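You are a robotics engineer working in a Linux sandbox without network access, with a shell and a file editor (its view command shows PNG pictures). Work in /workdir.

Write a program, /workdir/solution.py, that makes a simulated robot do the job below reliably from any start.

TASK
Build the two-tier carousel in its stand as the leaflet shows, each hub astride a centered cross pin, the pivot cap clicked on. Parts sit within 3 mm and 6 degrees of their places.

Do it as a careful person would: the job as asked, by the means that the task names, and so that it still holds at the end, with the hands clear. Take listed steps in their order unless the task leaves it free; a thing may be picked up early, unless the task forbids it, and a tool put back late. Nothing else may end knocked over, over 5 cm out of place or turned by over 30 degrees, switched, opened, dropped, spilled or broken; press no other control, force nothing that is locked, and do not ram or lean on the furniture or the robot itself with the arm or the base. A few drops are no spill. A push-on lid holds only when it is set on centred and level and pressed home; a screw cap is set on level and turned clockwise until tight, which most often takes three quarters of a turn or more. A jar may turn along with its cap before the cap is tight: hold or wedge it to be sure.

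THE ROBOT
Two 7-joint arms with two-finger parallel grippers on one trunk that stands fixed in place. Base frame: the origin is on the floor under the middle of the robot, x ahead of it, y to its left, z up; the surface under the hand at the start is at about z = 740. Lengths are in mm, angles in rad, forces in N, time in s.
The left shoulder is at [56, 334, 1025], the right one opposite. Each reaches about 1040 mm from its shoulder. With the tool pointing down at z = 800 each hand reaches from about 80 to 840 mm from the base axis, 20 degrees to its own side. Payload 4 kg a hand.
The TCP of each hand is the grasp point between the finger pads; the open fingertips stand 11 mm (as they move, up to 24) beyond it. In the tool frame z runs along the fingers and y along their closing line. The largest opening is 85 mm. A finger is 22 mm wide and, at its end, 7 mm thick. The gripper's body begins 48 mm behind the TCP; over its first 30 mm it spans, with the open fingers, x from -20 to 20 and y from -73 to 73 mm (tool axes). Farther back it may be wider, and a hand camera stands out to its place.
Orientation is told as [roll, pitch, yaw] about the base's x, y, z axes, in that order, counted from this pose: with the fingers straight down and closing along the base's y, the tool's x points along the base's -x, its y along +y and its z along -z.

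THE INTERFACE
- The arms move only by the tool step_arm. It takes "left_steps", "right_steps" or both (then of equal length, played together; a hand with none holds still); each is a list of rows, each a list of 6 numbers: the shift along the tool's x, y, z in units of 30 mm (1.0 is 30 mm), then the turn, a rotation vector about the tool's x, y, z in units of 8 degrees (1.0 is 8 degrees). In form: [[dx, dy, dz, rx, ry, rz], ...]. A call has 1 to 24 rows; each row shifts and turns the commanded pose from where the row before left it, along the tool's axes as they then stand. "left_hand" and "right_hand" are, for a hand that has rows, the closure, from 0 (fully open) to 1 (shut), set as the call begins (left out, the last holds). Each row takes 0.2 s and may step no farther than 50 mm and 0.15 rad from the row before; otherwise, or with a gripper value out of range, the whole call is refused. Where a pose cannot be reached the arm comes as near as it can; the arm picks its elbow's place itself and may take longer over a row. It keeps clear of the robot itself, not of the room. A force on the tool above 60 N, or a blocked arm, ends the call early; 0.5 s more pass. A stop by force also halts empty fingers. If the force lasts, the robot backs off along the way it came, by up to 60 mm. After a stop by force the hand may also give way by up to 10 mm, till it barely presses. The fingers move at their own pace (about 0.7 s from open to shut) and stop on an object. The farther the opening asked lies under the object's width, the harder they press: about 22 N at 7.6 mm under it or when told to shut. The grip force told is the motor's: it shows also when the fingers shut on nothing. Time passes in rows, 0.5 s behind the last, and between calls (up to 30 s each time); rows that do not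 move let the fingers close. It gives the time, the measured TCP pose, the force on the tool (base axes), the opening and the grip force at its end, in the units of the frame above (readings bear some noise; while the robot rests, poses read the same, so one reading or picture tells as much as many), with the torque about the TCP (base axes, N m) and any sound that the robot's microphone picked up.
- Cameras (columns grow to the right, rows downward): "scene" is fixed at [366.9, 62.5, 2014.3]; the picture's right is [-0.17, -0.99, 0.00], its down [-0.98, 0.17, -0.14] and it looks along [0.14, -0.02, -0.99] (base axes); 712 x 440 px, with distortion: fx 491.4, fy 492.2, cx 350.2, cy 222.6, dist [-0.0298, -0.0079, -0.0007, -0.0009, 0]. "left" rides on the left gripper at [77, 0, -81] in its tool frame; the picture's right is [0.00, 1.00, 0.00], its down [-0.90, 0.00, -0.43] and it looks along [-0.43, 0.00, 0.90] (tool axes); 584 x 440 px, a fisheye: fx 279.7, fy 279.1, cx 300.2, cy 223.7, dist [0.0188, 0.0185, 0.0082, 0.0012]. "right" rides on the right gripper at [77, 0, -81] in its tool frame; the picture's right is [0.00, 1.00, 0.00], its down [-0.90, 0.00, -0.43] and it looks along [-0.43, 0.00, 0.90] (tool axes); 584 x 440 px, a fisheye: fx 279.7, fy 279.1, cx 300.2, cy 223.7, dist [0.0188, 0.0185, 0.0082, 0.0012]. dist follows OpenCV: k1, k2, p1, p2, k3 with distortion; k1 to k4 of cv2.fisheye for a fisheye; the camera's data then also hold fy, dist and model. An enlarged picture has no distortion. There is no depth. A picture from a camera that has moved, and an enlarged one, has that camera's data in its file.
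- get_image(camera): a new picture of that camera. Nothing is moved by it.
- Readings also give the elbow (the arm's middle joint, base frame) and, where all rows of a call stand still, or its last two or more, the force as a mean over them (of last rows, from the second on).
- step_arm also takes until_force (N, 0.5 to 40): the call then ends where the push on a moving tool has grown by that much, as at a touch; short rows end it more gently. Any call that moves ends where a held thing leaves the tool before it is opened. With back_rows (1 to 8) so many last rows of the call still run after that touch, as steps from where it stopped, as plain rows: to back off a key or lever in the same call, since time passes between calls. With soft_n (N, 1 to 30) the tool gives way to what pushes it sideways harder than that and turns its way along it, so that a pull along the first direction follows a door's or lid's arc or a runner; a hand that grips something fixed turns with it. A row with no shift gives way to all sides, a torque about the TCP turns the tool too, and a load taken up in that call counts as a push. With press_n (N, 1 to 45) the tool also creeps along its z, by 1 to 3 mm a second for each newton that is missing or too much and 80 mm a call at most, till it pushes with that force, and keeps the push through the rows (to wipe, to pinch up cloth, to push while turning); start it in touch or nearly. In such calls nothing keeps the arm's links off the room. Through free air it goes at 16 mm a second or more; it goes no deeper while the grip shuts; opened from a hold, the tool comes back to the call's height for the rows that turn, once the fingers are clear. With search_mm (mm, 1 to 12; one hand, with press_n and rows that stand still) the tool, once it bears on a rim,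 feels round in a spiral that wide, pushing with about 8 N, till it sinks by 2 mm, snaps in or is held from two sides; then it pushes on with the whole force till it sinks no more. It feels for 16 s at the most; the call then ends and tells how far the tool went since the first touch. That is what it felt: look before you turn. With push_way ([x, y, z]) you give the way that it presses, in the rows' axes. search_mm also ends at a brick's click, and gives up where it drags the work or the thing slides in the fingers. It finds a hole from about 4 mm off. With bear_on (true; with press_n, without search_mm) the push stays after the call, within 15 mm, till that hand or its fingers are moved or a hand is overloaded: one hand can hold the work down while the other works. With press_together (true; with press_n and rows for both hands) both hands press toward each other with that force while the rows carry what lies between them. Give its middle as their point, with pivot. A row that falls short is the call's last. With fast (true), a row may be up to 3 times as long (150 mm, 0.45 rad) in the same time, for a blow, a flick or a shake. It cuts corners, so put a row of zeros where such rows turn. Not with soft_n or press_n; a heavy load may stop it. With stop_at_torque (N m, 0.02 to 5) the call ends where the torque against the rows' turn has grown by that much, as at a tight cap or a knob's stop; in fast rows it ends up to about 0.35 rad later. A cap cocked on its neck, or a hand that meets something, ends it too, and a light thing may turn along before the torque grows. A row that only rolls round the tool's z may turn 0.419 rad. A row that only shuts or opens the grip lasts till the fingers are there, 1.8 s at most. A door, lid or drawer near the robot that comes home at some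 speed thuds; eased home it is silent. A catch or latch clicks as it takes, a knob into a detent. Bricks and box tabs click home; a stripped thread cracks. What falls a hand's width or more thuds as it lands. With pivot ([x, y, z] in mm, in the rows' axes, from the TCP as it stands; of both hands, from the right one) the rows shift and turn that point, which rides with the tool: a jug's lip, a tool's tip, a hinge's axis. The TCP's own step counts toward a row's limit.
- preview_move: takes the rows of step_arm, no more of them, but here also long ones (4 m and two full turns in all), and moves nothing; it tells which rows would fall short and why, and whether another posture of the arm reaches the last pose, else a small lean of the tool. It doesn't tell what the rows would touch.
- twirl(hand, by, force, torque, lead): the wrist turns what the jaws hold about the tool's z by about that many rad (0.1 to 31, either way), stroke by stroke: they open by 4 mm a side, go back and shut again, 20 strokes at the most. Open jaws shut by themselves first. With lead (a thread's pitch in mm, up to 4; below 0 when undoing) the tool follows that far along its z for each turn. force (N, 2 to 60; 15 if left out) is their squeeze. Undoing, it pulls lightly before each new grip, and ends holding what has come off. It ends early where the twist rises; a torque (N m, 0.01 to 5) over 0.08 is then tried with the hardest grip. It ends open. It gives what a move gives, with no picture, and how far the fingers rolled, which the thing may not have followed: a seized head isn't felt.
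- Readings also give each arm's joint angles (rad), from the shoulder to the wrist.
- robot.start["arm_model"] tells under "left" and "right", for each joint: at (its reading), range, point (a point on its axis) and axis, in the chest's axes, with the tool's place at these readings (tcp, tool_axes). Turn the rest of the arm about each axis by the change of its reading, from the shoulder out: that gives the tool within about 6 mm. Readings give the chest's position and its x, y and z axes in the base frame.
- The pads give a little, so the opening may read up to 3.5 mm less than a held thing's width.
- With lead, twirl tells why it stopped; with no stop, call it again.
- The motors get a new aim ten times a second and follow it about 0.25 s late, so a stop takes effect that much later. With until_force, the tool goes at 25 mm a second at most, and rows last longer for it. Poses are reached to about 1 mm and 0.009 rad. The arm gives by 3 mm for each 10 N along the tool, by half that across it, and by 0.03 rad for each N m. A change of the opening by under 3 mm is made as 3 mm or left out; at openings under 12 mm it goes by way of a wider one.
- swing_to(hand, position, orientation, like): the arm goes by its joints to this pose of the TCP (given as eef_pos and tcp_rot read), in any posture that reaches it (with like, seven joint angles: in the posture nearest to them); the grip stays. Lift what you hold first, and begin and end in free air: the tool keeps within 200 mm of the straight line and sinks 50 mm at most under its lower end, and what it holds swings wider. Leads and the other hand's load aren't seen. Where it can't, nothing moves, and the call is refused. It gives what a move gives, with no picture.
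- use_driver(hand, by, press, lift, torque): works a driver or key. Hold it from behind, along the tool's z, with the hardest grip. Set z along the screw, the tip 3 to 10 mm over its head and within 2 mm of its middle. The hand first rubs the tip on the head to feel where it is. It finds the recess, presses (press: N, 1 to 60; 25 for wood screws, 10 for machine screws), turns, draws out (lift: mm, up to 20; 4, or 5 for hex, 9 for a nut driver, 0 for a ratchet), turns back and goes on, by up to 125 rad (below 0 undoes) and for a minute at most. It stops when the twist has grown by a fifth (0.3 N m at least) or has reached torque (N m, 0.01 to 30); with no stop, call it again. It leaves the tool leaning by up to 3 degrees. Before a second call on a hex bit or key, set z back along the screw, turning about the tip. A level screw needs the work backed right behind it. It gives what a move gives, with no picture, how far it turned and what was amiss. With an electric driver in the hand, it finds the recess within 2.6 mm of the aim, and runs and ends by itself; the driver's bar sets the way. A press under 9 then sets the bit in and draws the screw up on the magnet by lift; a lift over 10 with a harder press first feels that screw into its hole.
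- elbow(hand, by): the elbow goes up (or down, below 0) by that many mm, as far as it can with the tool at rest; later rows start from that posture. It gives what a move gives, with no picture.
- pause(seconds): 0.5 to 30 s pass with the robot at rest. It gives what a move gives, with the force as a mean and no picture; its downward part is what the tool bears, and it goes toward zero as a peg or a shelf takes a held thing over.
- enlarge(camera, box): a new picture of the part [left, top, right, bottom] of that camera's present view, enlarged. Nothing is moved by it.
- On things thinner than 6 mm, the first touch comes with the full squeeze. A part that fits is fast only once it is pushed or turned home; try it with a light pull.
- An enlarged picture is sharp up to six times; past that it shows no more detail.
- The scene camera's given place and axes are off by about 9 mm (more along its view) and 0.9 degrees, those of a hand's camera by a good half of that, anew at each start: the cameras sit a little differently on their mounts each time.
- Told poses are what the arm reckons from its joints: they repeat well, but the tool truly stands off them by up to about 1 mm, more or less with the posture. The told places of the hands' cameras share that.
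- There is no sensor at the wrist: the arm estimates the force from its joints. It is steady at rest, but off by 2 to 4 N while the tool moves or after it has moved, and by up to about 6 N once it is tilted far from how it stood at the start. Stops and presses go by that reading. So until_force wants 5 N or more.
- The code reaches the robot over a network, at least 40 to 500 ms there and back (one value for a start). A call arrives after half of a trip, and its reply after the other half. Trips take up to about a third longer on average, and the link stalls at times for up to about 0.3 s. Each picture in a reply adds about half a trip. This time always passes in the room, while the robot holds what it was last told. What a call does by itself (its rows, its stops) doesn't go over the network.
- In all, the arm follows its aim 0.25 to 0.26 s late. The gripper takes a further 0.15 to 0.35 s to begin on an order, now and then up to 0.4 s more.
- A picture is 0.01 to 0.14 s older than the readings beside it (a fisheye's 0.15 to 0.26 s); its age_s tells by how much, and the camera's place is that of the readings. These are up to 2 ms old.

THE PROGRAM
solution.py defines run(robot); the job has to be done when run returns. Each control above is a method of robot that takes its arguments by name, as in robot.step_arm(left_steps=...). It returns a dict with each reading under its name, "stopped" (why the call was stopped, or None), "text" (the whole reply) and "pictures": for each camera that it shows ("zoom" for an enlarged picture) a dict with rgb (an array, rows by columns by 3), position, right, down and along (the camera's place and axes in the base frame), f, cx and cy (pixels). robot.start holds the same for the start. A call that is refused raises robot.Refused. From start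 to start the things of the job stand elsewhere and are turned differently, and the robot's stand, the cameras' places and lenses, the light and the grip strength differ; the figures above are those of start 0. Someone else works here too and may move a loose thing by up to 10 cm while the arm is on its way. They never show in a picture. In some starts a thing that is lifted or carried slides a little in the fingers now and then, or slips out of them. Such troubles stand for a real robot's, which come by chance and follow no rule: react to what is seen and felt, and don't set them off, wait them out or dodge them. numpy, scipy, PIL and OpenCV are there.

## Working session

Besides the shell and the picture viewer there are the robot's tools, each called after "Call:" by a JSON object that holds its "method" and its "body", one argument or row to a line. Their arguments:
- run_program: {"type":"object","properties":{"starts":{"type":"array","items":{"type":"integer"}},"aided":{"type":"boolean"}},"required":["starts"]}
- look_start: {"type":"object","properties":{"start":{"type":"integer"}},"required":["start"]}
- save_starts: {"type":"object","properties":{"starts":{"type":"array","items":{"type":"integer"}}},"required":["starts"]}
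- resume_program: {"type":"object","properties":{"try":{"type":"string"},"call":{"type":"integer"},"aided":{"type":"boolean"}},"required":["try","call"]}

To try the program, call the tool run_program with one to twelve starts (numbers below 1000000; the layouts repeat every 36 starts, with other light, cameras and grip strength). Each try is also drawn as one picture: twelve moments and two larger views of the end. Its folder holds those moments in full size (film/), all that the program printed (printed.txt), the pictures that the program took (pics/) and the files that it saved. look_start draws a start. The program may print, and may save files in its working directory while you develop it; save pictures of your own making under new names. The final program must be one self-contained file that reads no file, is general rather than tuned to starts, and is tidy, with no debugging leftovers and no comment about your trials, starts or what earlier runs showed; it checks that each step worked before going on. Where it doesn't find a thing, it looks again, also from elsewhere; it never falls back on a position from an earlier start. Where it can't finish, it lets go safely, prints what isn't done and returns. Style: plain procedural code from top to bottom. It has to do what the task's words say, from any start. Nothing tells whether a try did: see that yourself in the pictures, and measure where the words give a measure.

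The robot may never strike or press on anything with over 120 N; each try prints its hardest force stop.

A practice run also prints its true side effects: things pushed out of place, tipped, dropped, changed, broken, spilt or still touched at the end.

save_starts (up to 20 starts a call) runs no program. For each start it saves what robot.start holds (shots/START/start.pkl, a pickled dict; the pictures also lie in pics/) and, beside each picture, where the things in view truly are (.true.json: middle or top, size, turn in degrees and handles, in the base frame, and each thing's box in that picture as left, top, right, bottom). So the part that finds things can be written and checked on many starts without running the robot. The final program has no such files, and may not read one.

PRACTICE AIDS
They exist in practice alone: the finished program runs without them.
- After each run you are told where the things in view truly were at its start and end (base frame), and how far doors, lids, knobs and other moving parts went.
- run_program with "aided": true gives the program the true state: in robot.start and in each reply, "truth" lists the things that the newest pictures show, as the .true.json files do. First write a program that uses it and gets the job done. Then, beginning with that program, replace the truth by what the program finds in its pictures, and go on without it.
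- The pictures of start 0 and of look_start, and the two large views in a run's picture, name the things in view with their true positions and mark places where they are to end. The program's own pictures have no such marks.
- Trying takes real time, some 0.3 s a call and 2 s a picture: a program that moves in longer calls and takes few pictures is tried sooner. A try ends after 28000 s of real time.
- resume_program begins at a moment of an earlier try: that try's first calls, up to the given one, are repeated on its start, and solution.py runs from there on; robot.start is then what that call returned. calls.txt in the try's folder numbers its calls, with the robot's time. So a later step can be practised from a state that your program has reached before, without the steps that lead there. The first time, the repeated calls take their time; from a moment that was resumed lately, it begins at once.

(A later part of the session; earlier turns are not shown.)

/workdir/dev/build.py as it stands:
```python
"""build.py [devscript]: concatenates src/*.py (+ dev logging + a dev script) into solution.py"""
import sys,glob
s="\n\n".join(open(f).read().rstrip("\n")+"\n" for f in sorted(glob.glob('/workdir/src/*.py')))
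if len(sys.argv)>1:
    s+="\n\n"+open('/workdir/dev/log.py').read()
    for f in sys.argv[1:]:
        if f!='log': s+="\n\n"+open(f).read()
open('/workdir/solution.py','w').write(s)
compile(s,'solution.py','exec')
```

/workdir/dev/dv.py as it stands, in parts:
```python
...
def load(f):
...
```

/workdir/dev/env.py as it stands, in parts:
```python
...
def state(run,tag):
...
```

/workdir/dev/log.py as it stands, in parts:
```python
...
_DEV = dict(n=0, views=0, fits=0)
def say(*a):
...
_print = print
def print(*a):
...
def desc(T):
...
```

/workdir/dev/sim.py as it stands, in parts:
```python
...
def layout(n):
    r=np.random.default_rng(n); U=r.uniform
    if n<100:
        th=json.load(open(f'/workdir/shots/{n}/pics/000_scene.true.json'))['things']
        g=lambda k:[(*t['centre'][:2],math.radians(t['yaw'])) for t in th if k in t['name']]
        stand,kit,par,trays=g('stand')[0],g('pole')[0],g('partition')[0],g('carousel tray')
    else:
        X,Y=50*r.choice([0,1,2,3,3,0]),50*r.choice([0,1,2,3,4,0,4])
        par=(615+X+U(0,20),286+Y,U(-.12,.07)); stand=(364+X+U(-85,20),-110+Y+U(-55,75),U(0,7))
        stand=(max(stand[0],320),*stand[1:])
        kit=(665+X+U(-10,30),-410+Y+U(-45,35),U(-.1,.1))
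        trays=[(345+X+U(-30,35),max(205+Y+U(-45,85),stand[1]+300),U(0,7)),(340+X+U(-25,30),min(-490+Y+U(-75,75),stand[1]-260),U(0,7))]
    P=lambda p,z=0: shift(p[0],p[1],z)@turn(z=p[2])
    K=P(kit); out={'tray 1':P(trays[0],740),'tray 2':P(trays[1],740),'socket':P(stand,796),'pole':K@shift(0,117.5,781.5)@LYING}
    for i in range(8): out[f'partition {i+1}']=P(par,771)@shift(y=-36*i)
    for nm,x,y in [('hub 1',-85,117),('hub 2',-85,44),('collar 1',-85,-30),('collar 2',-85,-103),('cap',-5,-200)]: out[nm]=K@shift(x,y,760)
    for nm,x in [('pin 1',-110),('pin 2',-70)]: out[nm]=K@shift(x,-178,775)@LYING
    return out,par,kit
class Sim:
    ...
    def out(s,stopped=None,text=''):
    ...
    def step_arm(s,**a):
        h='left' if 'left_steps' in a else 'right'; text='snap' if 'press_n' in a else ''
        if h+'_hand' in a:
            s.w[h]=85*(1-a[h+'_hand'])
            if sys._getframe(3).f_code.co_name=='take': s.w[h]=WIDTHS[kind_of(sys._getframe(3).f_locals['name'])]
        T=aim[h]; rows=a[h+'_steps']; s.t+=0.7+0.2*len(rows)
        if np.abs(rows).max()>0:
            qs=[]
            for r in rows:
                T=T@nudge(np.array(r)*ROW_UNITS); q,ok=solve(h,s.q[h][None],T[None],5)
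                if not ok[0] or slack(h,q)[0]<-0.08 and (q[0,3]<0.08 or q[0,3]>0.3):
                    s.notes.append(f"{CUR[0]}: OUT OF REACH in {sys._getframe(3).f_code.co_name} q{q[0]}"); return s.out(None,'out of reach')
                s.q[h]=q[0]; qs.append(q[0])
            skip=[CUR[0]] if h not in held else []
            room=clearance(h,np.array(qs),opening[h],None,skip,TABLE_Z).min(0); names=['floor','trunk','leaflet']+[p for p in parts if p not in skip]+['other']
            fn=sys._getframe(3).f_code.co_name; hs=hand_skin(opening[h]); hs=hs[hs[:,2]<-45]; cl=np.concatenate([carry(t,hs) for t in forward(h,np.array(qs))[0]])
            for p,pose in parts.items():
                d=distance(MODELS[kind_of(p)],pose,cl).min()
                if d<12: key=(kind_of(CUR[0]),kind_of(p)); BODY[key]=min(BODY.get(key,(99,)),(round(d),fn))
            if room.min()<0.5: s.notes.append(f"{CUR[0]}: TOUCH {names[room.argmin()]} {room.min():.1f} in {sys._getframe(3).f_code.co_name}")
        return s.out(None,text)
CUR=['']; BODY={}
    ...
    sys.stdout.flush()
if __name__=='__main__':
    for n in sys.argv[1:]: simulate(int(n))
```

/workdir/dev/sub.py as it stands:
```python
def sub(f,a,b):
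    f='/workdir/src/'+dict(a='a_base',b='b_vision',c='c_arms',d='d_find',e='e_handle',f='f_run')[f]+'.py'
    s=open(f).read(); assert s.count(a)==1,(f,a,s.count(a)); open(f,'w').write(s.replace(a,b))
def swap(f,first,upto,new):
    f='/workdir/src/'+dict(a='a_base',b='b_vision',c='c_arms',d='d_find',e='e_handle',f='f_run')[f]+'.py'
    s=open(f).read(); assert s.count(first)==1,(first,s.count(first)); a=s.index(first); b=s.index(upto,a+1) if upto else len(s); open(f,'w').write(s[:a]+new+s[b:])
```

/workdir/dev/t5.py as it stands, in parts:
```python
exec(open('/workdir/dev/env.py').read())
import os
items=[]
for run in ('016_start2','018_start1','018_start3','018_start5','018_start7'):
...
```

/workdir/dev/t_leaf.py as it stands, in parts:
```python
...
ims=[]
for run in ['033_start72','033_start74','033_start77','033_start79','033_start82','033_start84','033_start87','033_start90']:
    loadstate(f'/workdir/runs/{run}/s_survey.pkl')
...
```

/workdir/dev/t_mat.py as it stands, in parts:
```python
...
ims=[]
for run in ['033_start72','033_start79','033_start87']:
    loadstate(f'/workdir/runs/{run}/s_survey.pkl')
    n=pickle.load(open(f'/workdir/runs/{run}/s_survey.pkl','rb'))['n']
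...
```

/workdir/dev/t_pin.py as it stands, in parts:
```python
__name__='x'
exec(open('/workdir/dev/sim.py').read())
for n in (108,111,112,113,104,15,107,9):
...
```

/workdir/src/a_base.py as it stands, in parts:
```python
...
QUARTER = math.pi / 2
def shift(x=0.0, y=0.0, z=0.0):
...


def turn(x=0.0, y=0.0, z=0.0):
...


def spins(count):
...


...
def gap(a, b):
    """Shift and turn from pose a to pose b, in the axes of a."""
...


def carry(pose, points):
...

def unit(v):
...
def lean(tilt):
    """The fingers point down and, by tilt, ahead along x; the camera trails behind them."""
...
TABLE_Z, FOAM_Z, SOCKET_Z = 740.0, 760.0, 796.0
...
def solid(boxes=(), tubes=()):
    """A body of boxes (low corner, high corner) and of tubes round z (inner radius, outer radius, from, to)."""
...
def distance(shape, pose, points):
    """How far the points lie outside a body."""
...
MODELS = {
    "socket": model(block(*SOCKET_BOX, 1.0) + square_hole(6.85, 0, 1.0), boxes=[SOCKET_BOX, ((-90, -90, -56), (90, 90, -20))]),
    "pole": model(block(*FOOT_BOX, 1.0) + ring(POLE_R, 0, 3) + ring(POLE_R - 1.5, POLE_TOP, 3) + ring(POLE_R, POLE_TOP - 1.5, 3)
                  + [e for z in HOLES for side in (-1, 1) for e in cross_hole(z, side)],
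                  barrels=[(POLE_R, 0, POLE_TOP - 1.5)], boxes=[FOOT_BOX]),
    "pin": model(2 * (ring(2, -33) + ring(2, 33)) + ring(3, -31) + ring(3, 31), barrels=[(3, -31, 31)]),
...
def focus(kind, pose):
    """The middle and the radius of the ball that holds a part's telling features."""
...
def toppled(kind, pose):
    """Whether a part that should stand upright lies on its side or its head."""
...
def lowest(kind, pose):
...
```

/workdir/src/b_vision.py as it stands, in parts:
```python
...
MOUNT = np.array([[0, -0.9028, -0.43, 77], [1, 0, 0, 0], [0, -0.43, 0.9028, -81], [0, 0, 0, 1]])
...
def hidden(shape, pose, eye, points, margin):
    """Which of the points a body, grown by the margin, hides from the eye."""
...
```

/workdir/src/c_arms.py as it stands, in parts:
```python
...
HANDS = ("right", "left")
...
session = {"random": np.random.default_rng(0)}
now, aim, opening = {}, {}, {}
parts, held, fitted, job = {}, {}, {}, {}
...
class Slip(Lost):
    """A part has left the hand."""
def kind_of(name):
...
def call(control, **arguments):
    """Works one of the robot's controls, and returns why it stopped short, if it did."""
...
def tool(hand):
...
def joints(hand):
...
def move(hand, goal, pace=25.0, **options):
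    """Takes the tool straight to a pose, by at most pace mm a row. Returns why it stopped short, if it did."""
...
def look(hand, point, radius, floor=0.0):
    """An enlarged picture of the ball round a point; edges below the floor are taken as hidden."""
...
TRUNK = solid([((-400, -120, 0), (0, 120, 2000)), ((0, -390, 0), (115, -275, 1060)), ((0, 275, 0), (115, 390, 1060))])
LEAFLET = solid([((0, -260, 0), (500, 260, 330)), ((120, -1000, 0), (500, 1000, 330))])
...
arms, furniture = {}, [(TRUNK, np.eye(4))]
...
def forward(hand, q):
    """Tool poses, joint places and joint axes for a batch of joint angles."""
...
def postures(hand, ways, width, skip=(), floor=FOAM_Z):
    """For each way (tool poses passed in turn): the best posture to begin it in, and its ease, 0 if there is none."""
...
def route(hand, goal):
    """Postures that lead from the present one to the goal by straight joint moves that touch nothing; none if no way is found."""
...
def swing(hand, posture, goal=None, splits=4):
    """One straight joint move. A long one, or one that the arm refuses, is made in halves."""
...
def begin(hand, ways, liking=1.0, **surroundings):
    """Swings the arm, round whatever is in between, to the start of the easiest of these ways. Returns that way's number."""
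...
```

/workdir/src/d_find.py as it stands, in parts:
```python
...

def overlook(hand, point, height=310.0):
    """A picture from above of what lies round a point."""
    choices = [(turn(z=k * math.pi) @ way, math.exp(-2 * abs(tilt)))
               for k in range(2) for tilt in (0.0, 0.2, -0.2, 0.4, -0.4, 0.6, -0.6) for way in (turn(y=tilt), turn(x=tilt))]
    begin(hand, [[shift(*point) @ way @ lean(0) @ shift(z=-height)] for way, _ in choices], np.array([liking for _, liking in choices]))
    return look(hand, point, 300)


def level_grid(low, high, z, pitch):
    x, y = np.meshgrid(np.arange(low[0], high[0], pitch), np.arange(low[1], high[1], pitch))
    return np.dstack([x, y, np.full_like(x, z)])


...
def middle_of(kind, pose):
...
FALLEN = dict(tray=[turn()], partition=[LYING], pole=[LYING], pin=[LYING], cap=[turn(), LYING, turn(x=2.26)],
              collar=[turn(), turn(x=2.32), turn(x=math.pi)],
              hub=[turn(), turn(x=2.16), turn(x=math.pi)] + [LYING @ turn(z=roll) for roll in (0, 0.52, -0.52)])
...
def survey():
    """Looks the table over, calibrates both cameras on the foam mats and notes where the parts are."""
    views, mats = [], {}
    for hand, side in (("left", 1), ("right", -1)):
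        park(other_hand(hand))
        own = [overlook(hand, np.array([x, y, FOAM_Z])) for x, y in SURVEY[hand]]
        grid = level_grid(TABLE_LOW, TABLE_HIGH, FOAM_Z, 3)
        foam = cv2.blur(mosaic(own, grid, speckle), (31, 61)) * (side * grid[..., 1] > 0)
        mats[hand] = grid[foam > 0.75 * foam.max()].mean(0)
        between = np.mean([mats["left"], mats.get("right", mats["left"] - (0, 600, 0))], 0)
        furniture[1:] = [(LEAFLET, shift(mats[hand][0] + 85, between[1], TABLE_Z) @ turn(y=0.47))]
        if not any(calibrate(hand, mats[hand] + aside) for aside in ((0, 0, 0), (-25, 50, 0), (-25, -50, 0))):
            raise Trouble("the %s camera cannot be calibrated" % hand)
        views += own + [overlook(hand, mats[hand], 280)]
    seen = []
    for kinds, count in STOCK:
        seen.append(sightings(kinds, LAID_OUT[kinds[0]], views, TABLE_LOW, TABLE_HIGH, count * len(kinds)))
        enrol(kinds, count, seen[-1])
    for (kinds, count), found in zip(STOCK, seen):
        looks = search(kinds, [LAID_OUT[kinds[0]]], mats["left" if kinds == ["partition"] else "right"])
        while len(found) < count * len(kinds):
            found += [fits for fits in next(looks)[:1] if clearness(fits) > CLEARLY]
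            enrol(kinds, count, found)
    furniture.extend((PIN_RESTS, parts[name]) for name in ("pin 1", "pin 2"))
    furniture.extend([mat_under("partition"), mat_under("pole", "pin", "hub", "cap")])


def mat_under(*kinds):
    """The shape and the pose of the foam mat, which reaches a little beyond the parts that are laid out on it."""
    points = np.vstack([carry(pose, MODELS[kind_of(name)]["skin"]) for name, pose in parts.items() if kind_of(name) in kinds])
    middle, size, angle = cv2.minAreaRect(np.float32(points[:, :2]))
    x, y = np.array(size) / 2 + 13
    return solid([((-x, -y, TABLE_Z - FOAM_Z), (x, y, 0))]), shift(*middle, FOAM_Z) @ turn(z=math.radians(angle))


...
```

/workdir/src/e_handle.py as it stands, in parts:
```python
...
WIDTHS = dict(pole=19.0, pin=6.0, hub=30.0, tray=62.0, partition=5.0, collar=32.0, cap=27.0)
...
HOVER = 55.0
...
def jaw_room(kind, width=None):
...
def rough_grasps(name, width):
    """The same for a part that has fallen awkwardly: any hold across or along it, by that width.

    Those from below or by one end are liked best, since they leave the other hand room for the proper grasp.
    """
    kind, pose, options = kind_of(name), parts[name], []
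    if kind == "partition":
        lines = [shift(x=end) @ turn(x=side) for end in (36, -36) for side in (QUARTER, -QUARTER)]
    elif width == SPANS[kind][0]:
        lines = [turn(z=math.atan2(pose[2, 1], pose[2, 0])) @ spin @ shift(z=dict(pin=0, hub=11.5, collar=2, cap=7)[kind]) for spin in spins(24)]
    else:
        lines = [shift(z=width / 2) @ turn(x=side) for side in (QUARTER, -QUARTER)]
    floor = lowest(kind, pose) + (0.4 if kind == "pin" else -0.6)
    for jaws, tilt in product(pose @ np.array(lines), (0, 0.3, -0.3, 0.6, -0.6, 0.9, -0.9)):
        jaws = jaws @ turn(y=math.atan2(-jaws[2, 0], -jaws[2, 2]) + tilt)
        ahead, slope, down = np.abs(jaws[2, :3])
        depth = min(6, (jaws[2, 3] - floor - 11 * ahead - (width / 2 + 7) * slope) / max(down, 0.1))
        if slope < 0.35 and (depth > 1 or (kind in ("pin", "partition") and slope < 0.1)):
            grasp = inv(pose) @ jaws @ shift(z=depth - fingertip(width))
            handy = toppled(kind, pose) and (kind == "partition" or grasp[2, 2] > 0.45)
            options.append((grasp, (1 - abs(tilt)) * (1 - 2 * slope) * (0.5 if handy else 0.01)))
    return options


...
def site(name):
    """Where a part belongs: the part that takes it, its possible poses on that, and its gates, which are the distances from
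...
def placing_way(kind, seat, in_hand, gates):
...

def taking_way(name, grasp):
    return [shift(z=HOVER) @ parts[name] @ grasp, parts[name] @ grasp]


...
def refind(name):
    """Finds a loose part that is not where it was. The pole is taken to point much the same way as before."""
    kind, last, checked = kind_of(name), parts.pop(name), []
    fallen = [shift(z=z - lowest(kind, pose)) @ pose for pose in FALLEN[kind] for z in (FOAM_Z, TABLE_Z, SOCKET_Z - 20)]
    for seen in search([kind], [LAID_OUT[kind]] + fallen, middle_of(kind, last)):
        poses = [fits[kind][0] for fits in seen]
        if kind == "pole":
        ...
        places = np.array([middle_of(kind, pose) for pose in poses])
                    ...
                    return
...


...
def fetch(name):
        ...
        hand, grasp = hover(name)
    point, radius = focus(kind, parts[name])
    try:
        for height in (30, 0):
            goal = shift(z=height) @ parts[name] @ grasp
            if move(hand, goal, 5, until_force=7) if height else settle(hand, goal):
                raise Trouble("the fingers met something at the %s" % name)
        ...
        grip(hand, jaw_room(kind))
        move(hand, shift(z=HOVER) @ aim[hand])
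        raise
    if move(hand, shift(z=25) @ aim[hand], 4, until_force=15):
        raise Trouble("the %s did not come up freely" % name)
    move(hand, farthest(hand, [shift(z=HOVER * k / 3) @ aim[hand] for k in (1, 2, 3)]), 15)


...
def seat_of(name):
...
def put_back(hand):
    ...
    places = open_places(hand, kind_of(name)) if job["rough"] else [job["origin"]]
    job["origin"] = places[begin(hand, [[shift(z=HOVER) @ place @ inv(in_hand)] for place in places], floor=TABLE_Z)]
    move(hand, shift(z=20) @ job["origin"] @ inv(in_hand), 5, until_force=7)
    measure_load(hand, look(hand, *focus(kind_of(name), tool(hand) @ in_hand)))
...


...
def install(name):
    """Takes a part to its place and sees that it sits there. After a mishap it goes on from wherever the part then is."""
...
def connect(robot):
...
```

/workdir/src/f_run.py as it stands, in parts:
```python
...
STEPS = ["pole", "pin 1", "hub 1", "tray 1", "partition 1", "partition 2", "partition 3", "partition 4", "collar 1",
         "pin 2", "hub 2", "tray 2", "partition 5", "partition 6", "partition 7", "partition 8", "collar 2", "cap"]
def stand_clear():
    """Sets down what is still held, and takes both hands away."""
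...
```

View /workdir/dev/m.png

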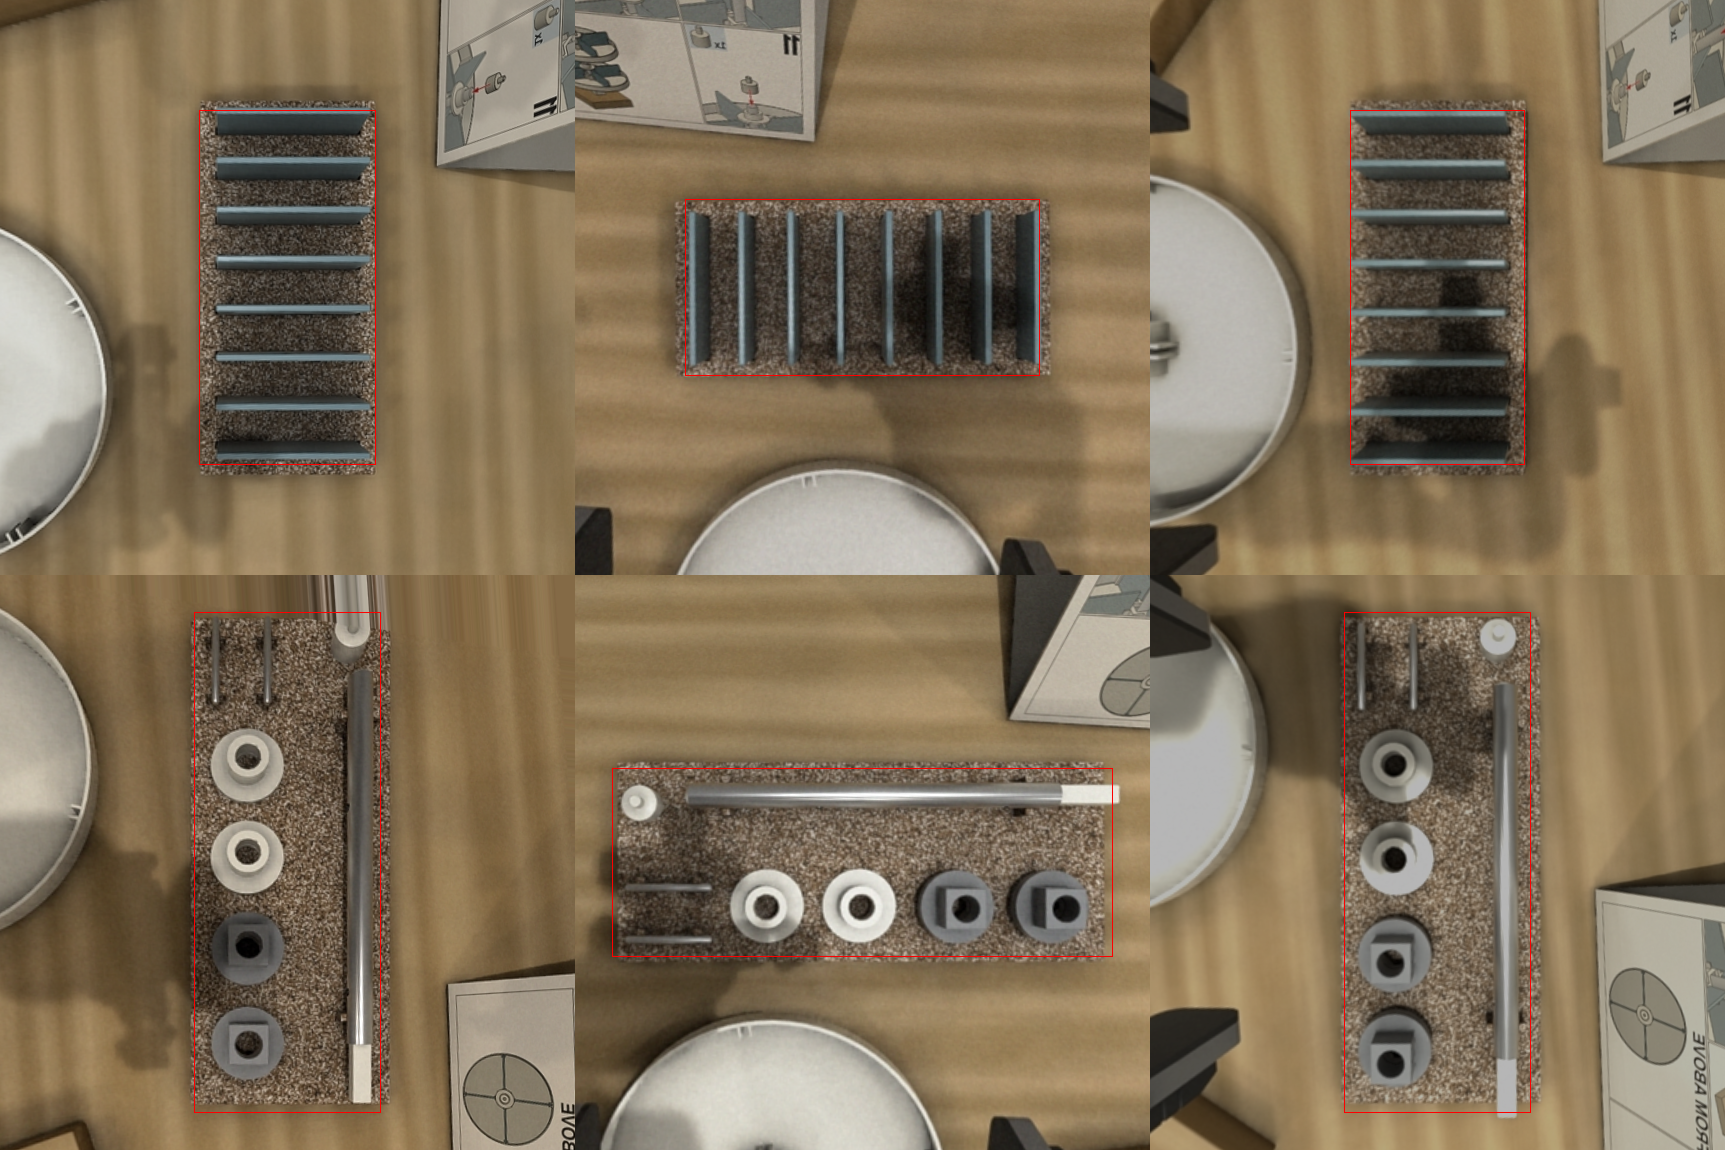

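```bash
cd /workdir && cat > /tmp/ed3.py <<'E'
exec(open('/workdir/dev/sub.py').read())
sub('d','[mat_under("partition"), mat_under("pole", "pin", "hub", "cap")]','[mat_under(138, 298, "partition"), mat_under(156, 388, "pole", "pin", "hub", "cap")]')
swap('d','def mat_under(','    return solid([((-x, -y','''def mat_under(width, length, *kinds):
    """The shape and the pose of the foam mat on which parts of these kinds are laid out."""
    points = np.vstack([carry(pose, MODELS[kind_of(name)]["skin"]) for name, pose in parts.items() if kind_of(name) in kinds])
    middle, size, angle = cv2.minAreaRect(np.float32(points[:, :2]))
    x, y = sorted((width / 2, length / 2), reverse=size[0] > size[1])
''')
E
python3 /tmp/ed3.py; cat > dev/t_rec.py <<'E'
"""t_rec.py SEED COUNT name...: kinematic test of recovery from random falls"""
src=open('/workdir/dev/sim.py').read().split("if __name__")[0].replace("s.w[h]=WIDTHS[kind_of(sys._getframe(3).f_locals['name'])]","s.w[h]=sys._getframe(3).f_locals['width']")
src=src.replace("names=['floor','trunk','leaflet']","names=['floor','trunk','leaflet','rest','rest','mat','mat']")
exec(src)
def trace(*a): return True
def misfit(*a): return 0
def feed(hand):
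    name,_=held.pop(hand); fitted[name]='x'; parts[name]=seat_of(name)
BEFORE=dict(zip(STEPS[1:],STEPS))
R=np.random.default_rng(int(sys.argv[1])); RUNS=['033_start72','033_start74','033_start77','033_start84','033_start90']
LOG=[]
def _t(f):
    def g(*a,**k):
        LOG.append(f.__name__[:4]+(f"({job['rough']:.0f}{a[0][0]})" if f.__name__!='fetch' else '')); return f(*a,**k)
    return g
hand_over=_t(hand_over); put_back=_t(put_back); present=_t(present)
class GiveUp(Exception): pass
def refind(name): raise GiveUp()
_recover=recover
def recover(): job['upset']=True; _recover()
for name in sys.argv[3:]:
  name=name.replace('_',' '); kind=kind_of(name); ok=0
  for k in range(int(sys.argv[2])):
    run=RUNS[R.integers(5)]; robot=Sim(int(run.split('start')[1])%36); connect(robot); state(run,BEFORE[name].replace(' ','')); session['robot']=robot
    P0=dict(parts); s=pickle.load(open(f'/workdir/runs/{run}/s_survey.pkl','rb')); parts.update(s['parts'])
    furniture[-2:]=[mat_under(138, 298, "partition"), mat_under(156, 388, "pole", "pin", "hub", "cap")]; parts.update(P0)
    furniture[1]=(LEAFLET,shift(y=(furniture[-1][1][1,3]+furniture[-2][1][1,3])/2)@furniture[1][1]); furniture[0]=(TRUNK,np.eye(4))
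    robot.q={h:joints(h) for h in HANDS}; robot.w=dict(opening); now.update(robot.out())
    home=parts.pop(name); things=furniture+[(MODELS[kind_of(n)],p) for n,p in parts.items()]
    while True:
        f=FALLEN[kind][R.integers(len(FALLEN[kind]))]; z=(FOAM_Z,TABLE_Z,776,743.8)[R.integers(4)]
        c=home[:2,3]+R.uniform(0,0.7)*(parts['socket'][:2,3]-home[:2,3])+R.normal(0,110,2)
        pose=shift(*c,z-lowest(kind,f))@turn(z=R.uniform(0,6.3))@f; pts=carry(pose,MODELS[kind]['runs'][:,3]); m=middle_of(kind,pose)
        under=np.array([[m[0],m[1],z-1]])
        if c[0]>parts['socket'][0,3]-120 and min(distance(s_,p,pts).min() for s_,p in things)>-0.6 and (z==TABLE_Z or min(distance(s_,p,under).min() for s_,p in things)<0): break
    parts[name]=pose; CUR[0]=name; LOG.clear(); errs=[]; t=time.time(); print=errs.append
    try: install(name); res='ok  '; ok+=1
    except (Trouble,GiveUp) as e: res='FAIL'
    del print
    print(res,name,run[-2:],np.round(m),'tilt',round(math.degrees(math.acos(pose[2,2]))),'r',round(norm(m[:2]-parts['socket'][:2,3])),' '.join(LOG[:8]),f'{time.time()-t:.0f}s',[e[9:45] for e in dict.fromkeys(errs)] if res=='FAIL' else '',list(dict.fromkeys(n[len(name)+2:] for n in robot.notes))[:2] or '',flush=True)
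  print('==',name,ok)
E
export OMP_NUM_THREADS=1 OPENBLAS_NUM_THREADS=1; (timeout 550 python3 dev/t_rec.py 1 14 cap hub_2 > /tmp/a.txt 2>&1 &) ; timeout 550 python3 dev/t_rec.py 2 10 partition_2 pin_2 collar_1 > /tmp/b.txt 2>&1; sleep 5; cat /tmp/a.txt /tmp/b.txt
```

```text
ok   cap 77 [ 568. -206.  752.] tilt 129 r 307 hand(27r) pres(0l) 8s  ['TOUCH other -32.3 in hand_over', 'TOUCH other -55.7 in settle']
ok   cap 90 [ 727. -461.  773.] tilt 90 r 466 hand(27r) pres(0l) 8s  ['TOUCH other -34.8 in hand_over', 'TOUCH other -58.1 in settle']
ok   cap 77 [ 778. -605.  753.] tilt 90 r 757 hand(27r) pres(0l) 8s  ['TOUCH other -34.8 in hand_over', 'TOUCH other -58.1 in settle']
ok   cap 72 [ 721. -175.  773.] tilt 90 r 292 hand(27r) put_(27r) pres(0r) 6s  
ok   cap 74 [ 580. -446.  772.] tilt 129 r 412 hand(27r) pres(0l) 8s  ['TOUCH other -31.9 in hand_over', 'TOUCH other -54.9 in settle']
ok   cap 84 [ 626. -193.  754.] tilt 0 r 240 hand(27r) put_(27r) pres(0r) 9s  
ok   cap 84 [ 564. -297.  754.] tilt 0 r 293 pres(0r) 4s  
ok   cap 72 [ 658. -391.  754.] tilt 0 r 454 pres(0r) 3s  
ok   cap 72 [ 738. -194.  773.] tilt 90 r 317 hand(27r) put_(27r) pres(0r) 6s  
ok   cap 84 [ 606. -312.  752.] tilt 129 r 324 hand(27r) pres(0l) 10s  ['TOUCH other -32.3 in hand_over', 'TOUCH other -55.7 in settle']
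ok   cap 77 [ 544. -326.  754.] tilt 0 r 409 pres(0r) 4s  
ok   cap 72 [ 622. -259.  753.] tilt 90 r 318 hand(27r) pres(0l) 12s  ['TOUCH other -34.8 in hand_over', 'TOUCH other -58.1 in settle']
ok   cap 77 [ 801. -566.  752.] tilt 129 r 735 hand(27r) pres(0l) 9s  ['TOUCH other -24.8 in hand_over', 'TOUCH other -48.3 in settle']
ok   cap 84 [ 510. -313.  754.] tilt 0 r 293 pres(0r) 4s  
== cap 14
ok   hub 2 90 [ 574. -227.  768.] tilt 90 r 207 hand(36r) put_(36r) hand(56l) pres(0r) 9s  ['TOUCH other -26.1 in hand_over', 'TOUCH other -49.3 in settle']
ok   hub 2 77 [ 602. -126.  755.] tilt 180 r 261 hand(56r) pres(0l) 9s  ['TOUCH other -8.6 in hand_over', 'TOUCH other -30.3 in settle']
ok   hub 2 90 [ 688. -329.  788.] tilt 90 r 356 hand(36r) pres(0l) 6s  ['TOUCH other -35.9 in hand_over', 'TOUCH other -53.5 in settle']
ok   hub 2 90 [ 603. -529.  755.] tilt 180 r 441 hand(56r) pres(0l) 10s  ['TOUCH other -8.6 in hand_over', 'TOUCH other -30.3 in settle']
ok   hub 2 90 [ 561. -297.  761.] tilt 0 r 233 pres(0r) 4s  
ok   hub 2 74 [ 494. -237.  761.] tilt 0 r 192 pres(0r) 4s  
FAIL hub 2 74 [ 355. -160.  804.] tilt 90 r 65  1s ['neither hand can take the hub 2 to i'] 
ok   hub 2 90 [ 587. -104.  768.] tilt 90 r 209 hand(56r) pres(0l) 5s  ['TOUCH other -41.9 in hand_over', 'TOUCH other -60.4 in settle']
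ok   hub 2 72 [750. -95. 788.] tilt 90 r 260 hand(56r) pres(0l) 6s  ['TOUCH other -49.2 in hand_over', 'TOUCH other -66.5 in settle']
FAIL hub 2 84 [531. -55. 797.] tilt 124 r 81  1s ['neither hand can take the hub 2 to i'] 
ok   hub 2 77 [665. -28. 761.] tilt 124 r 259 hand(56r) pres(0l) 7s  ['TOUCH other -26.8 in hand_over', 'TOUCH other -50.2 in settle']
ok   hub 2 90 [ 777. -223.  755.] tilt 180 r 402 hand(56r) pres(0l) 7s  ['TOUCH other -12.3 in hand_over', 'TOUCH other -35.0 in settle']
FAIL hub 2 72 [514. -84. 768.] tilt 90 r 130  1s ['neither hand can take the hub 2 to i'] 
ok   hub 2 90 [ 641. -542.  775.] tilt 180 r 473 hand(56r) pres(0l) 8s  ['TOUCH other -8.6 in hand_over', 'TOUCH other -30.3 in settle']
== hub 2 11
ok   partition 2 90 [ 601. -102.  742.] tilt 90 r 222 hand(50r) pres(0l) 7s  ['TOUCH other -11.0 in hand_over', 'TOUCH other -19.6 in settle']
ok   partition 2 90 [589.  44. 742.] tilt 90 r 280 hand(50l) pres(0r) 7s  ['TOUCH other -19.0 in hand_over', 'TOUCH other -28.5 in settle']
FAIL partition 2 77 [742. 116. 742.] tilt 90 r 323  1s ['neither hand can take the partition '] 
ok   partition 2 74 [478. 211. 742.] tilt 90 r 327 hand(50l) pres(0r) 6s  ['TOUCH other -27.2 in hand_over', 'TOUCH other -43.1 in settle']
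ok   partition 2 77 [537. 243. 742.] tilt 90 r 211 hand(50l) pres(0r) 7s  ['TOUCH other -19.0 in hand_over', 'TOUCH other -28.5 in settle']
ok   partition 2 90 [598. -52. 742.] tilt 90 r 235 hand(50r) pres(0l) 7s  ['TOUCH other -15.9 in hand_over', 'TOUCH other -24.5 in settle']
ok   partition 2 77 [663. 412. 762.] tilt 90 r 422 hand(50l) pres(0r) 7s  ['TOUCH other -19.0 in hand_over', 'TOUCH other -28.5 in settle']
ok   partition 2 72 [820. 248. 762.] tilt 90 r 353 hand(50l) pres(0r) 7s  ['TOUCH other -20.9 in hand_over', 'TOUCH other -31.1 in settle']
ok   partition 2 90 [555. -18. 742.] tilt 90 r 215 hand(50r) pres(0l) 9s  ['TOUCH other -11.0 in hand_over', 'TOUCH other -19.6 in settle']
ok   partition 2 72 [530. 552. 742.] tilt 90 r 507 hand(50l) pres(0r) 7s  ['TOUCH other -11.0 in hand_over', 'TOUCH other -19.6 in settle']
== partition 2 9
ok   pin 2 84 [ 516. -308.  747.] tilt 90 r 289 hand(6r) put_(6r) pres(0l) 14s  
FAIL pin 2 72 [ 838. -437.  763.] tilt 90 r 573  0s ['neither hand can take the pin 2 to i'] 
FAIL pin 2 74 [ 355. -194.  779.] tilt 90 r 99  1s ['neither hand can take the pin 2 to i'] 
ok   pin 2 84 [ 606. -227.  743.] tilt 90 r 251 hand(6r) put_(6r) pres(0l) 21s  
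FAIL pin 2 84 [ 760. -376.  763.] tilt 90 r 465  0s ['neither hand can take the pin 2 to i'] 
ok   pin 2 72 [ 570. -250.  763.] tilt 90 r 298 pres(0r) 3s  
ok   pin 2 74 [ 664. -439.  763.] tilt 90 r 456 pres(0r) 6s  
ok   pin 2 74 [ 437. -373.  747.] tilt 90 r 288 hand(6r) put_(6r) pres(0r) 15s  
FAIL pin 2 84 [ 683. -188.  763.] tilt 90 r 280  1s ['neither hand can take the pin 2 to i'] 
ok   pin 2 72 [ 637. -230.  743.] tilt 90 r 295 pres(0r) 3s  
== pin 2 6
ok   collar 1 77 [ 404. -232.  749.] tilt 0 r 297 pres(0r) 5s  
ok   collar 1 74 [ 644. -531.  769.] tilt 180 r 518 hand(58r) pres(0l) 14s  ['TOUCH other -11.7 in hand_over', 'TOUCH other -33.0 in settle']
ok   collar 1 74 [ 478. -226.  758.] tilt 133 r 173 hand(58r) pres(0l) 11s  ['TOUCH other -43.4 in hand_over', 'TOUCH other -66.7 in settle']
ok   collar 1 90 [ 485. -284.  749.] tilt 0 r 171 pres(0r) 2s  
FAIL collar 1 72 [473. -64. 758.] tilt 133 r 123  1s ['neither hand can take the collar 1 t'] 
FAIL collar 1 77 [545. 132. 758.] tilt 133 r 139  1s ['neither hand can take the collar 1 t'] 
ok   collar 1 74 [ 476. -217.  758.] tilt 133 r 165 hand(58r) pres(0l) 11s  ['TOUCH other -14.3 in hand_over', 'TOUCH other -36.6 in settle']
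FAIL collar 1 72 [655.  46. 749.] tilt 0 r 125  1s ['neither hand can take the collar 1 t'] 
ok   collar 1 77 [ 612. -322.  758.] tilt 133 r 430 hand(58r) pres(0l) 10s  ['TOUCH other -25.7 in hand_over', 'TOUCH other -49.2 in settle']
ok   collar 1 74 [ 565. -410.  769.] tilt 0 r 373 pres(0r) 3s  
== collar 1 7
```

```bash
cd /workdir && cat > /tmp/ed4.py <<'E'
exec(open('/workdir/dev/sub.py').read())
sub('e','for end in (36, -36) for side in (QUARTER, -QUARTER)]','for end in (36, -36, 20, -20) for side in (QUARTER, -QUARTER)]')
sub('e','''        lines = [turn(z=math.atan2(pose[2, 1], pose[2, 0])) @ spin @ shift(z=dict(pin=0, hub=11.5, collar=2, cap=7)[kind]) for spin in spins(24)]
''','''        levels = dict(pin=(0, 20, -20), hub=(11.5,), collar=(2,), cap=(7, 12))[kind]
        lines = [turn(z=math.atan2(pose[2, 1], pose[2, 0])) @ spin @ shift(z=level) for spin in spins(16) for level in levels]
''')
sub('e','(0, 0.3, -0.3, 0.6, -0.6, 0.9, -0.9)):\n        jaws','np.linspace(-1.16, 1.16, 9)):\n        jaws')
sub('e','''            options.append((grasp, (1 - abs(tilt)) * (1 - 2 * slope) * (0.5 if handy else 0.01)))''','''            liking = abs(grasp[0, 3]) / 72 if kind == "partition" else 0.5 if toppled(kind, pose) and grasp[2, 2] > 0.45 else 0.01
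            options.append((grasp, liking * (1 - 0.8 * abs(tilt)) * (1 - 2 * slope)))''')
sub('e','''            handy = toppled(kind, pose) and (kind == "partition" or grasp[2, 2] > 0.45)
''','')
sub('e','if slope < 0.35 and (depth > 1 or','if slope < 0.4 and (depth > 1 or')
sub('e','''def taking_way(name, grasp):
    return [shift(z=HOVER) @ parts[name] @ grasp, parts[name] @ grasp]
''','''def way_up(name, grasp):
    """The direction in which the tool leaves a loose part's place: upward or, from under the carousel, back along the fingers."""
    sheltered = "tray 1" in fitted and norm(parts[name][:2, 3] - parts["pole"][:2, 3]) < 170
    return -(parts[name] @ grasp)[:3, 2] if sheltered else np.array([0, 0, 1])


def taking_way(name, grasp):
    return [shift(*HOVER * way_up(name, grasp)) @ parts[name] @ grasp, parts[name] @ grasp]
''')
sub('e','''    point, radius = focus(kind, parts[name])
    try:
        for height in (30, 0):
            goal = shift(z=height) @ parts[name] @ grasp
''','''    (point, radius), up = focus(kind, parts[name]), way_up(name, grasp)
    try:
        for height in (30, 0):
            goal = shift(*height * up) @ parts[name] @ grasp
''')
sub('e','''        move(hand, shift(z=HOVER) @ aim[hand])
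        raise
    if move(hand, shift(z=25) @ aim[hand], 4, until_force=15):''','''        move(hand, shift(*HOVER * up) @ aim[hand])
        raise
    if move(hand, shift(*25 * up) @ aim[hand], 4, until_force=15):''')
sub('e','[shift(z=HOVER * k / 3) @ aim[hand] for k in (1, 2, 3)]','[shift(*HOVER * up * k / 3) @ aim[hand] for k in (1, 2, 3)]')
sub('e','for z in (FOAM_Z, TABLE_Z, SOCKET_Z - 20)]','for z in (FOAM_Z, TABLE_Z, SOCKET_Z - 20, SOCKET_Z)]')
swap('d','def overlook(','def level_grid(','''def overlook(hand, point, height=310.0):
    """A picture from above of what lies round a point; a slanted one where the arm or the carousel calls for that."""
    tilts = (0.0, 0.2, -0.2, 0.4, -0.4, 0.6, -0.6, 0.85, -0.85)
    poses = [shift(*point) @ spin @ way @ lean(0) @ shift(z=-height) for spin in spins(2) for tilt in tilts for way in (turn(y=tilt), turn(x=tilt))]
    covers = [parts[name] for name in fitted if kind_of(name) == "tray"]
    covered = [any(hidden(solid(tubes=[(0, 141, 0, 54)]), cover, (pose @ MOUNT)[:3, 3], point, 12) for cover in covers) for pose in poses]
    begin(hand, [[pose] for pose in poses], np.exp([-2 * math.acos(-pose[2, 2]) - 3 * blind for pose, blind in zip(poses, covered)]))
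    return look(hand, point, 300)


''')
E
python3 /tmp/ed4.py; sed -i 's/^    if res==.*//' dev/t_rec.py; python3 - <<'E'
s=open('/workdir/dev/t_rec.py').read()
s=s.replace("for n in robot.notes))[:2]","for n in robot.notes if 'other' not in n))[:2]")
s=s.replace("c=home[:2,3]+R.uniform(0,0.7)*(parts['socket'][:2,3]-home[:2,3])+R.normal(0,110,2)","c=home[:2,3]+R.uniform(0,0.7)*(parts['socket'][:2,3]-home[:2,3])+R.normal(0,110,2)\n        if os.environ.get('NEAR'): a=R.uniform(0,6.3); c=parts['socket'][:2,3]+R.uniform(70,175)*np.array([math.cos(a),math.sin(a)])")
s=s.replace("def trace(","import os\ndef trace(")
open('/workdir/dev/t_rec.py','w').write(s)
E
export OMP_NUM_THREADS=1 OPENBLAS_NUM_THREADS=1; (NEAR=1 timeout 550 python3 dev/t_rec.py 1 10 cap hub_2 collar_1 > /tmp/a.txt 2>&1 &) ; timeout 550 python3 dev/t_rec.py 2 10 partition_2 pin_2 > /tmp/b.txt 2>&1; sleep 20; cat /tmp/a.txt /tmp/b.txt
```

```text
ok   cap 77 [441. -80. 753.] tilt 90 r 146 pres(0l) 5s  
ok   cap 90 [411. -73. 790.] tilt 0 r 78 hand(27l) put_(27l) pres(0l) 18s  ['TOUCH floor -1.6 in put_back']
ok   cap 84 [ 380. -174.  754.] tilt 0 r 167 pres(0r) 8s  
ok   cap 90 [ 419. -230.  789.] tilt 90 r 91 hand(27r) pres(0l) 12s  
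ok   cap 90 [454. -88. 790.] tilt 0 r 92 hand(27l) put_(27l) pres(0l) 17s  ['TOUCH floor -1.6 in put_back']
ok   cap 84 [ 481. -176.  754.] tilt 0 r 153 pres(0r) 7s  
FAIL cap 84 [363. -28. 789.] tilt 90 r 93  2s ['neither hand can take the cap to its'] 
FAIL cap 74 [317.  71. 752.] tilt 129 r 172  2s ['neither hand can take the cap to its'] 
FAIL cap 74 [ 248. -142.  753.] tilt 90 r 125  2s ['neither hand can take the cap to its'] 
ok   cap 74 [ 290. -219.  753.] tilt 90 r 144 pres(0r) 3s  
== cap 7
FAIL hub 2 72 [611.  91. 791.] tilt 180 r 93  2s ['neither hand can take the hub 2 to i'] 
FAIL hub 2 84 [476.  57. 791.] tilt 180 r 84  3s ['neither hand can take the hub 2 to i'] 
ok   hub 2 72 [433. 161. 768.] tilt 90 r 151 pres(0l) 2s  
ok   hub 2 77 [564.  36. 761.] tilt 0 r 143 hand(56r) put_(56r) pres(0r) 7s  ['TOUCH mat -4.1 in settle', 'TOUCH mat -3.8 in fetch']
ok   hub 2 90 [303. -79. 804.] tilt 90 r 105 hand(56r) pres(0l) 7s  ['TOUCH tray 1 -1.0 in settle', 'TOUCH tray 1 -1.9 in fetch']
ok   hub 2 84 [ 377. -127.  761.] tilt 0 r 129 pres(0l) 6s  
ok   hub 2 72 [565. -47. 797.] tilt 0 r 99 hand(56r) put_(56r) pres(0r) 9s  ['TOUCH tray 2 -5.4 in put_back']
ok   hub 2 90 [304.   4. 761.] tilt 0 r 169 pres(0l) 4s  
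FAIL hub 2 77 [385. 127. 804.] tilt 90 r 74  1s ['neither hand can take the hub 2 to i'] 
ok   hub 2 72 [596. 187. 755.] tilt 180 r 157 hand(56l) pres(0r) 8s  
== hub 2 7
Traceback (most recent call last):
  File "/workdir/dev/t_rec.py", line 42, in <module>
    print(res,name,run[-2:],np.round(m),'tilt',round(math.degrees(math.acos(pose[2,2]))),'r',round(norm(m[:2]-parts['socket'][:2,3])),' '.join(LOG[:8]),f'{time.time()-t:.0f}s',[e[9:45] for e in dict.fromkeys(errs)] if res=='FAIL' else '',list(dict.fromkeys(n[len(name)+2:] for n in robot.notes if 'other' not in n))[:2] or '',flush=True)
                                                                  ~~~~~~~~~^^^^^^^^^^^
ValueError: math domain error
ok   partition 2 90 [ 601. -102.  742.] tilt 90 r 222 hand(50r) pres(0l) 9s  
ok   partition 2 90 [589.  44. 742.] tilt 90 r 280 hand(50l) pres(0r) 9s  
FAIL partition 2 77 [742. 116. 742.] tilt 90 r 323  1s ['neither hand can take the partition '] 
ok   partition 2 74 [478. 211. 742.] tilt 90 r 327 hand(50l) pres(0r) 8s  
ok   partition 2 77 [537. 243. 742.] tilt 90 r 211 hand(50l) pres(0r) 9s  
ok   partition 2 90 [598. -52. 742.] tilt 90 r 235 hand(50r) pres(0l) 9s  
ok   partition 2 77 [663. 412. 762.] tilt 90 r 422 hand(50l) pres(0r) 8s  
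ok   partition 2 72 [820. 248. 762.] tilt 90 r 353 hand(50l) pres(0r) 8s  
ok   partition 2 90 [555. -18. 742.] tilt 90 r 215 hand(50r) pres(0l) 8s  
ok   partition 2 72 [530. 552. 742.] tilt 90 r 507 hand(50l) pres(0r) 8s  
== partition 2 9
ok   pin 2 84 [ 516. -308.  747.] tilt 90 r 289 hand(6r) put_(6r) pres(0l) 17s  
ok   pin 2 72 [ 838. -437.  763.] tilt 90 r 573 hand(6r) put_(6r) pres(0r) 17s  
FAIL pin 2 74 [ 355. -194.  779.] tilt 90 r 99  2s ['neither hand can take the pin 2 to i'] 
ok   pin 2 84 [ 606. -227.  743.] tilt 90 r 251 hand(6r) put_(6r) pres(0l) 17s  
ok   pin 2 84 [ 760. -376.  763.] tilt 90 r 465 hand(6r) put_(6r) pres(0l) 16s  
ok   pin 2 72 [ 570. -250.  763.] tilt 90 r 298 pres(0r) 3s  
ok   pin 2 74 [ 664. -439.  763.] tilt 90 r 456 pres(0r) 5s  
ok   pin 2 74 [ 437. -373.  747.] tilt 90 r 288 hand(6r) put_(6r) pres(0r) 16s  
ok   pin 2 84 [ 683. -188.  763.] tilt 90 r 280 hand(6r) put_(6r) pres(0l) 15s  
ok   pin 2 72 [ 637. -230.  743.] tilt 90 r 295 pres(0r) 3s  
== pin 2 9
```

```bash
cd /workdir && cat > /tmp/ed5.py <<'E'
exec(open('/workdir/dev/sub.py').read())
sub('e','''    job["origin"] = places[begin(hand, [[shift(z=HOVER) @ place @ inv(in_hand)] for place in places], floor=TABLE_Z)]
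''','''    job["origin"] = places[begin(hand, [[shift(z=z) @ place @ inv(in_hand) for z in (HOVER, 6)] for place in places], floor=TABLE_Z)]
''')
E
python3 /tmp/ed5.py; cat > dev/r_all.py <<'E'
_present2 = present
_R = np.random.default_rng(int(_time.time() * 1000) % 100000)
_PLAN = {"pin 1": 0.5, "hub 1": 0.5, "tray 1": 0.15, "partition 1": 0.5, "partition 3": 0.5, "collar 1": 1, "pin 2": 1, "hub 2": 1, "tray 2": 0.25,
         "partition 6": 0.6, "partition 8": 0.4, "collar 2": 0.6, "cap": 1.6}
def present(hand):
    name, in_hand = held[hand]
    go = _R.uniform() < _PLAN.get(name, 0); _PLAN[name] = _PLAN.get(name, 0) - 1
    if _DEV.get("t0"):
        _print("   back in hand after", _DEV["n"] - _DEV.pop("t0"), "calls from", _DEV.get("where"))
    if not go: return _present2(hand)
    kind, (base, seats, gates) = kind_of(name), site(name)
    q, ease = postures(hand, [placing_way(kind, parts[base] @ seat, in_hand, gates) for seat in seats], opening[hand])
    path = route(hand, q[np.argmax(ease)])
    if not len(path): return _present2(hand)
    share = _R.uniform(0.08, 0.5) * (len(path) - 1); k = int(share)
    for node in path[1:k + 1]: swing(hand, node)
    swing(hand, path[k] + (share - k) * (path[k + 1] - path[k]))
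    way = unit(gap(tool(hand), forward(hand, path[k + 1])[0][0])[:3])
    held.pop(hand); parts[name] = tool(hand) @ in_hand; opening[hand] = jaw_room(kind)
    say("DROP", name, desc(parts[name])); _print("DROP", name, np.round(parts[name][:3, 3]))
    call("step_arm", **{hand + "_steps": [[*(way * 0.4), 0, 0, 0]] * 4, hand + "_hand": 1 - opening[hand] / 85}); aim[hand] = tool(hand)
    _DEV["t0"] = _DEV["n"]; _DEV["where"] = None
    raise Slip("the %s slipped (induced)" % name)
_refind2 = refind
def refind(name):
    _refind2(name)
    _DEV["where"] = (np.round(parts[name][:3, 3]).tolist(), round(math.degrees(math.acos(min(1, parts[name][2, 2])))))
_confirm = confirm
def confirm(name, poses):
    say(">> confirm", name, len(poses), desc(poses[0])); r = _confirm(name, poses); say("   confirmed", r); return r
def run(robot):
    connect(robot); survey(); left = list(STEPS)
    while left:
        name = left.pop(0); kind = kind_of(name)
        try: install(name)
        except Trouble as t:
            _print("FAILED", name, t, _DEV.get("where")); _DEV.pop("t0", None); job.pop("seat", None); stand_clear(); fitted.pop(name, None)
            twin = kind + " 2"
            if name in ("pin 1", "hub 1", "tray 1") and twin in parts:
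                parts[name] = parts.pop(twin); left = [name] + [n for n in left if STEPS.index(n) < 9 or n == "cap"]
            elif kind in ("pin", "hub", "tray"): left = ["cap"]
            elif kind == "pole": return
    stand_clear()
E
python3 dev/build.py dev/r_all.py && cp -r src src_old034
```

```text
(no output)
```

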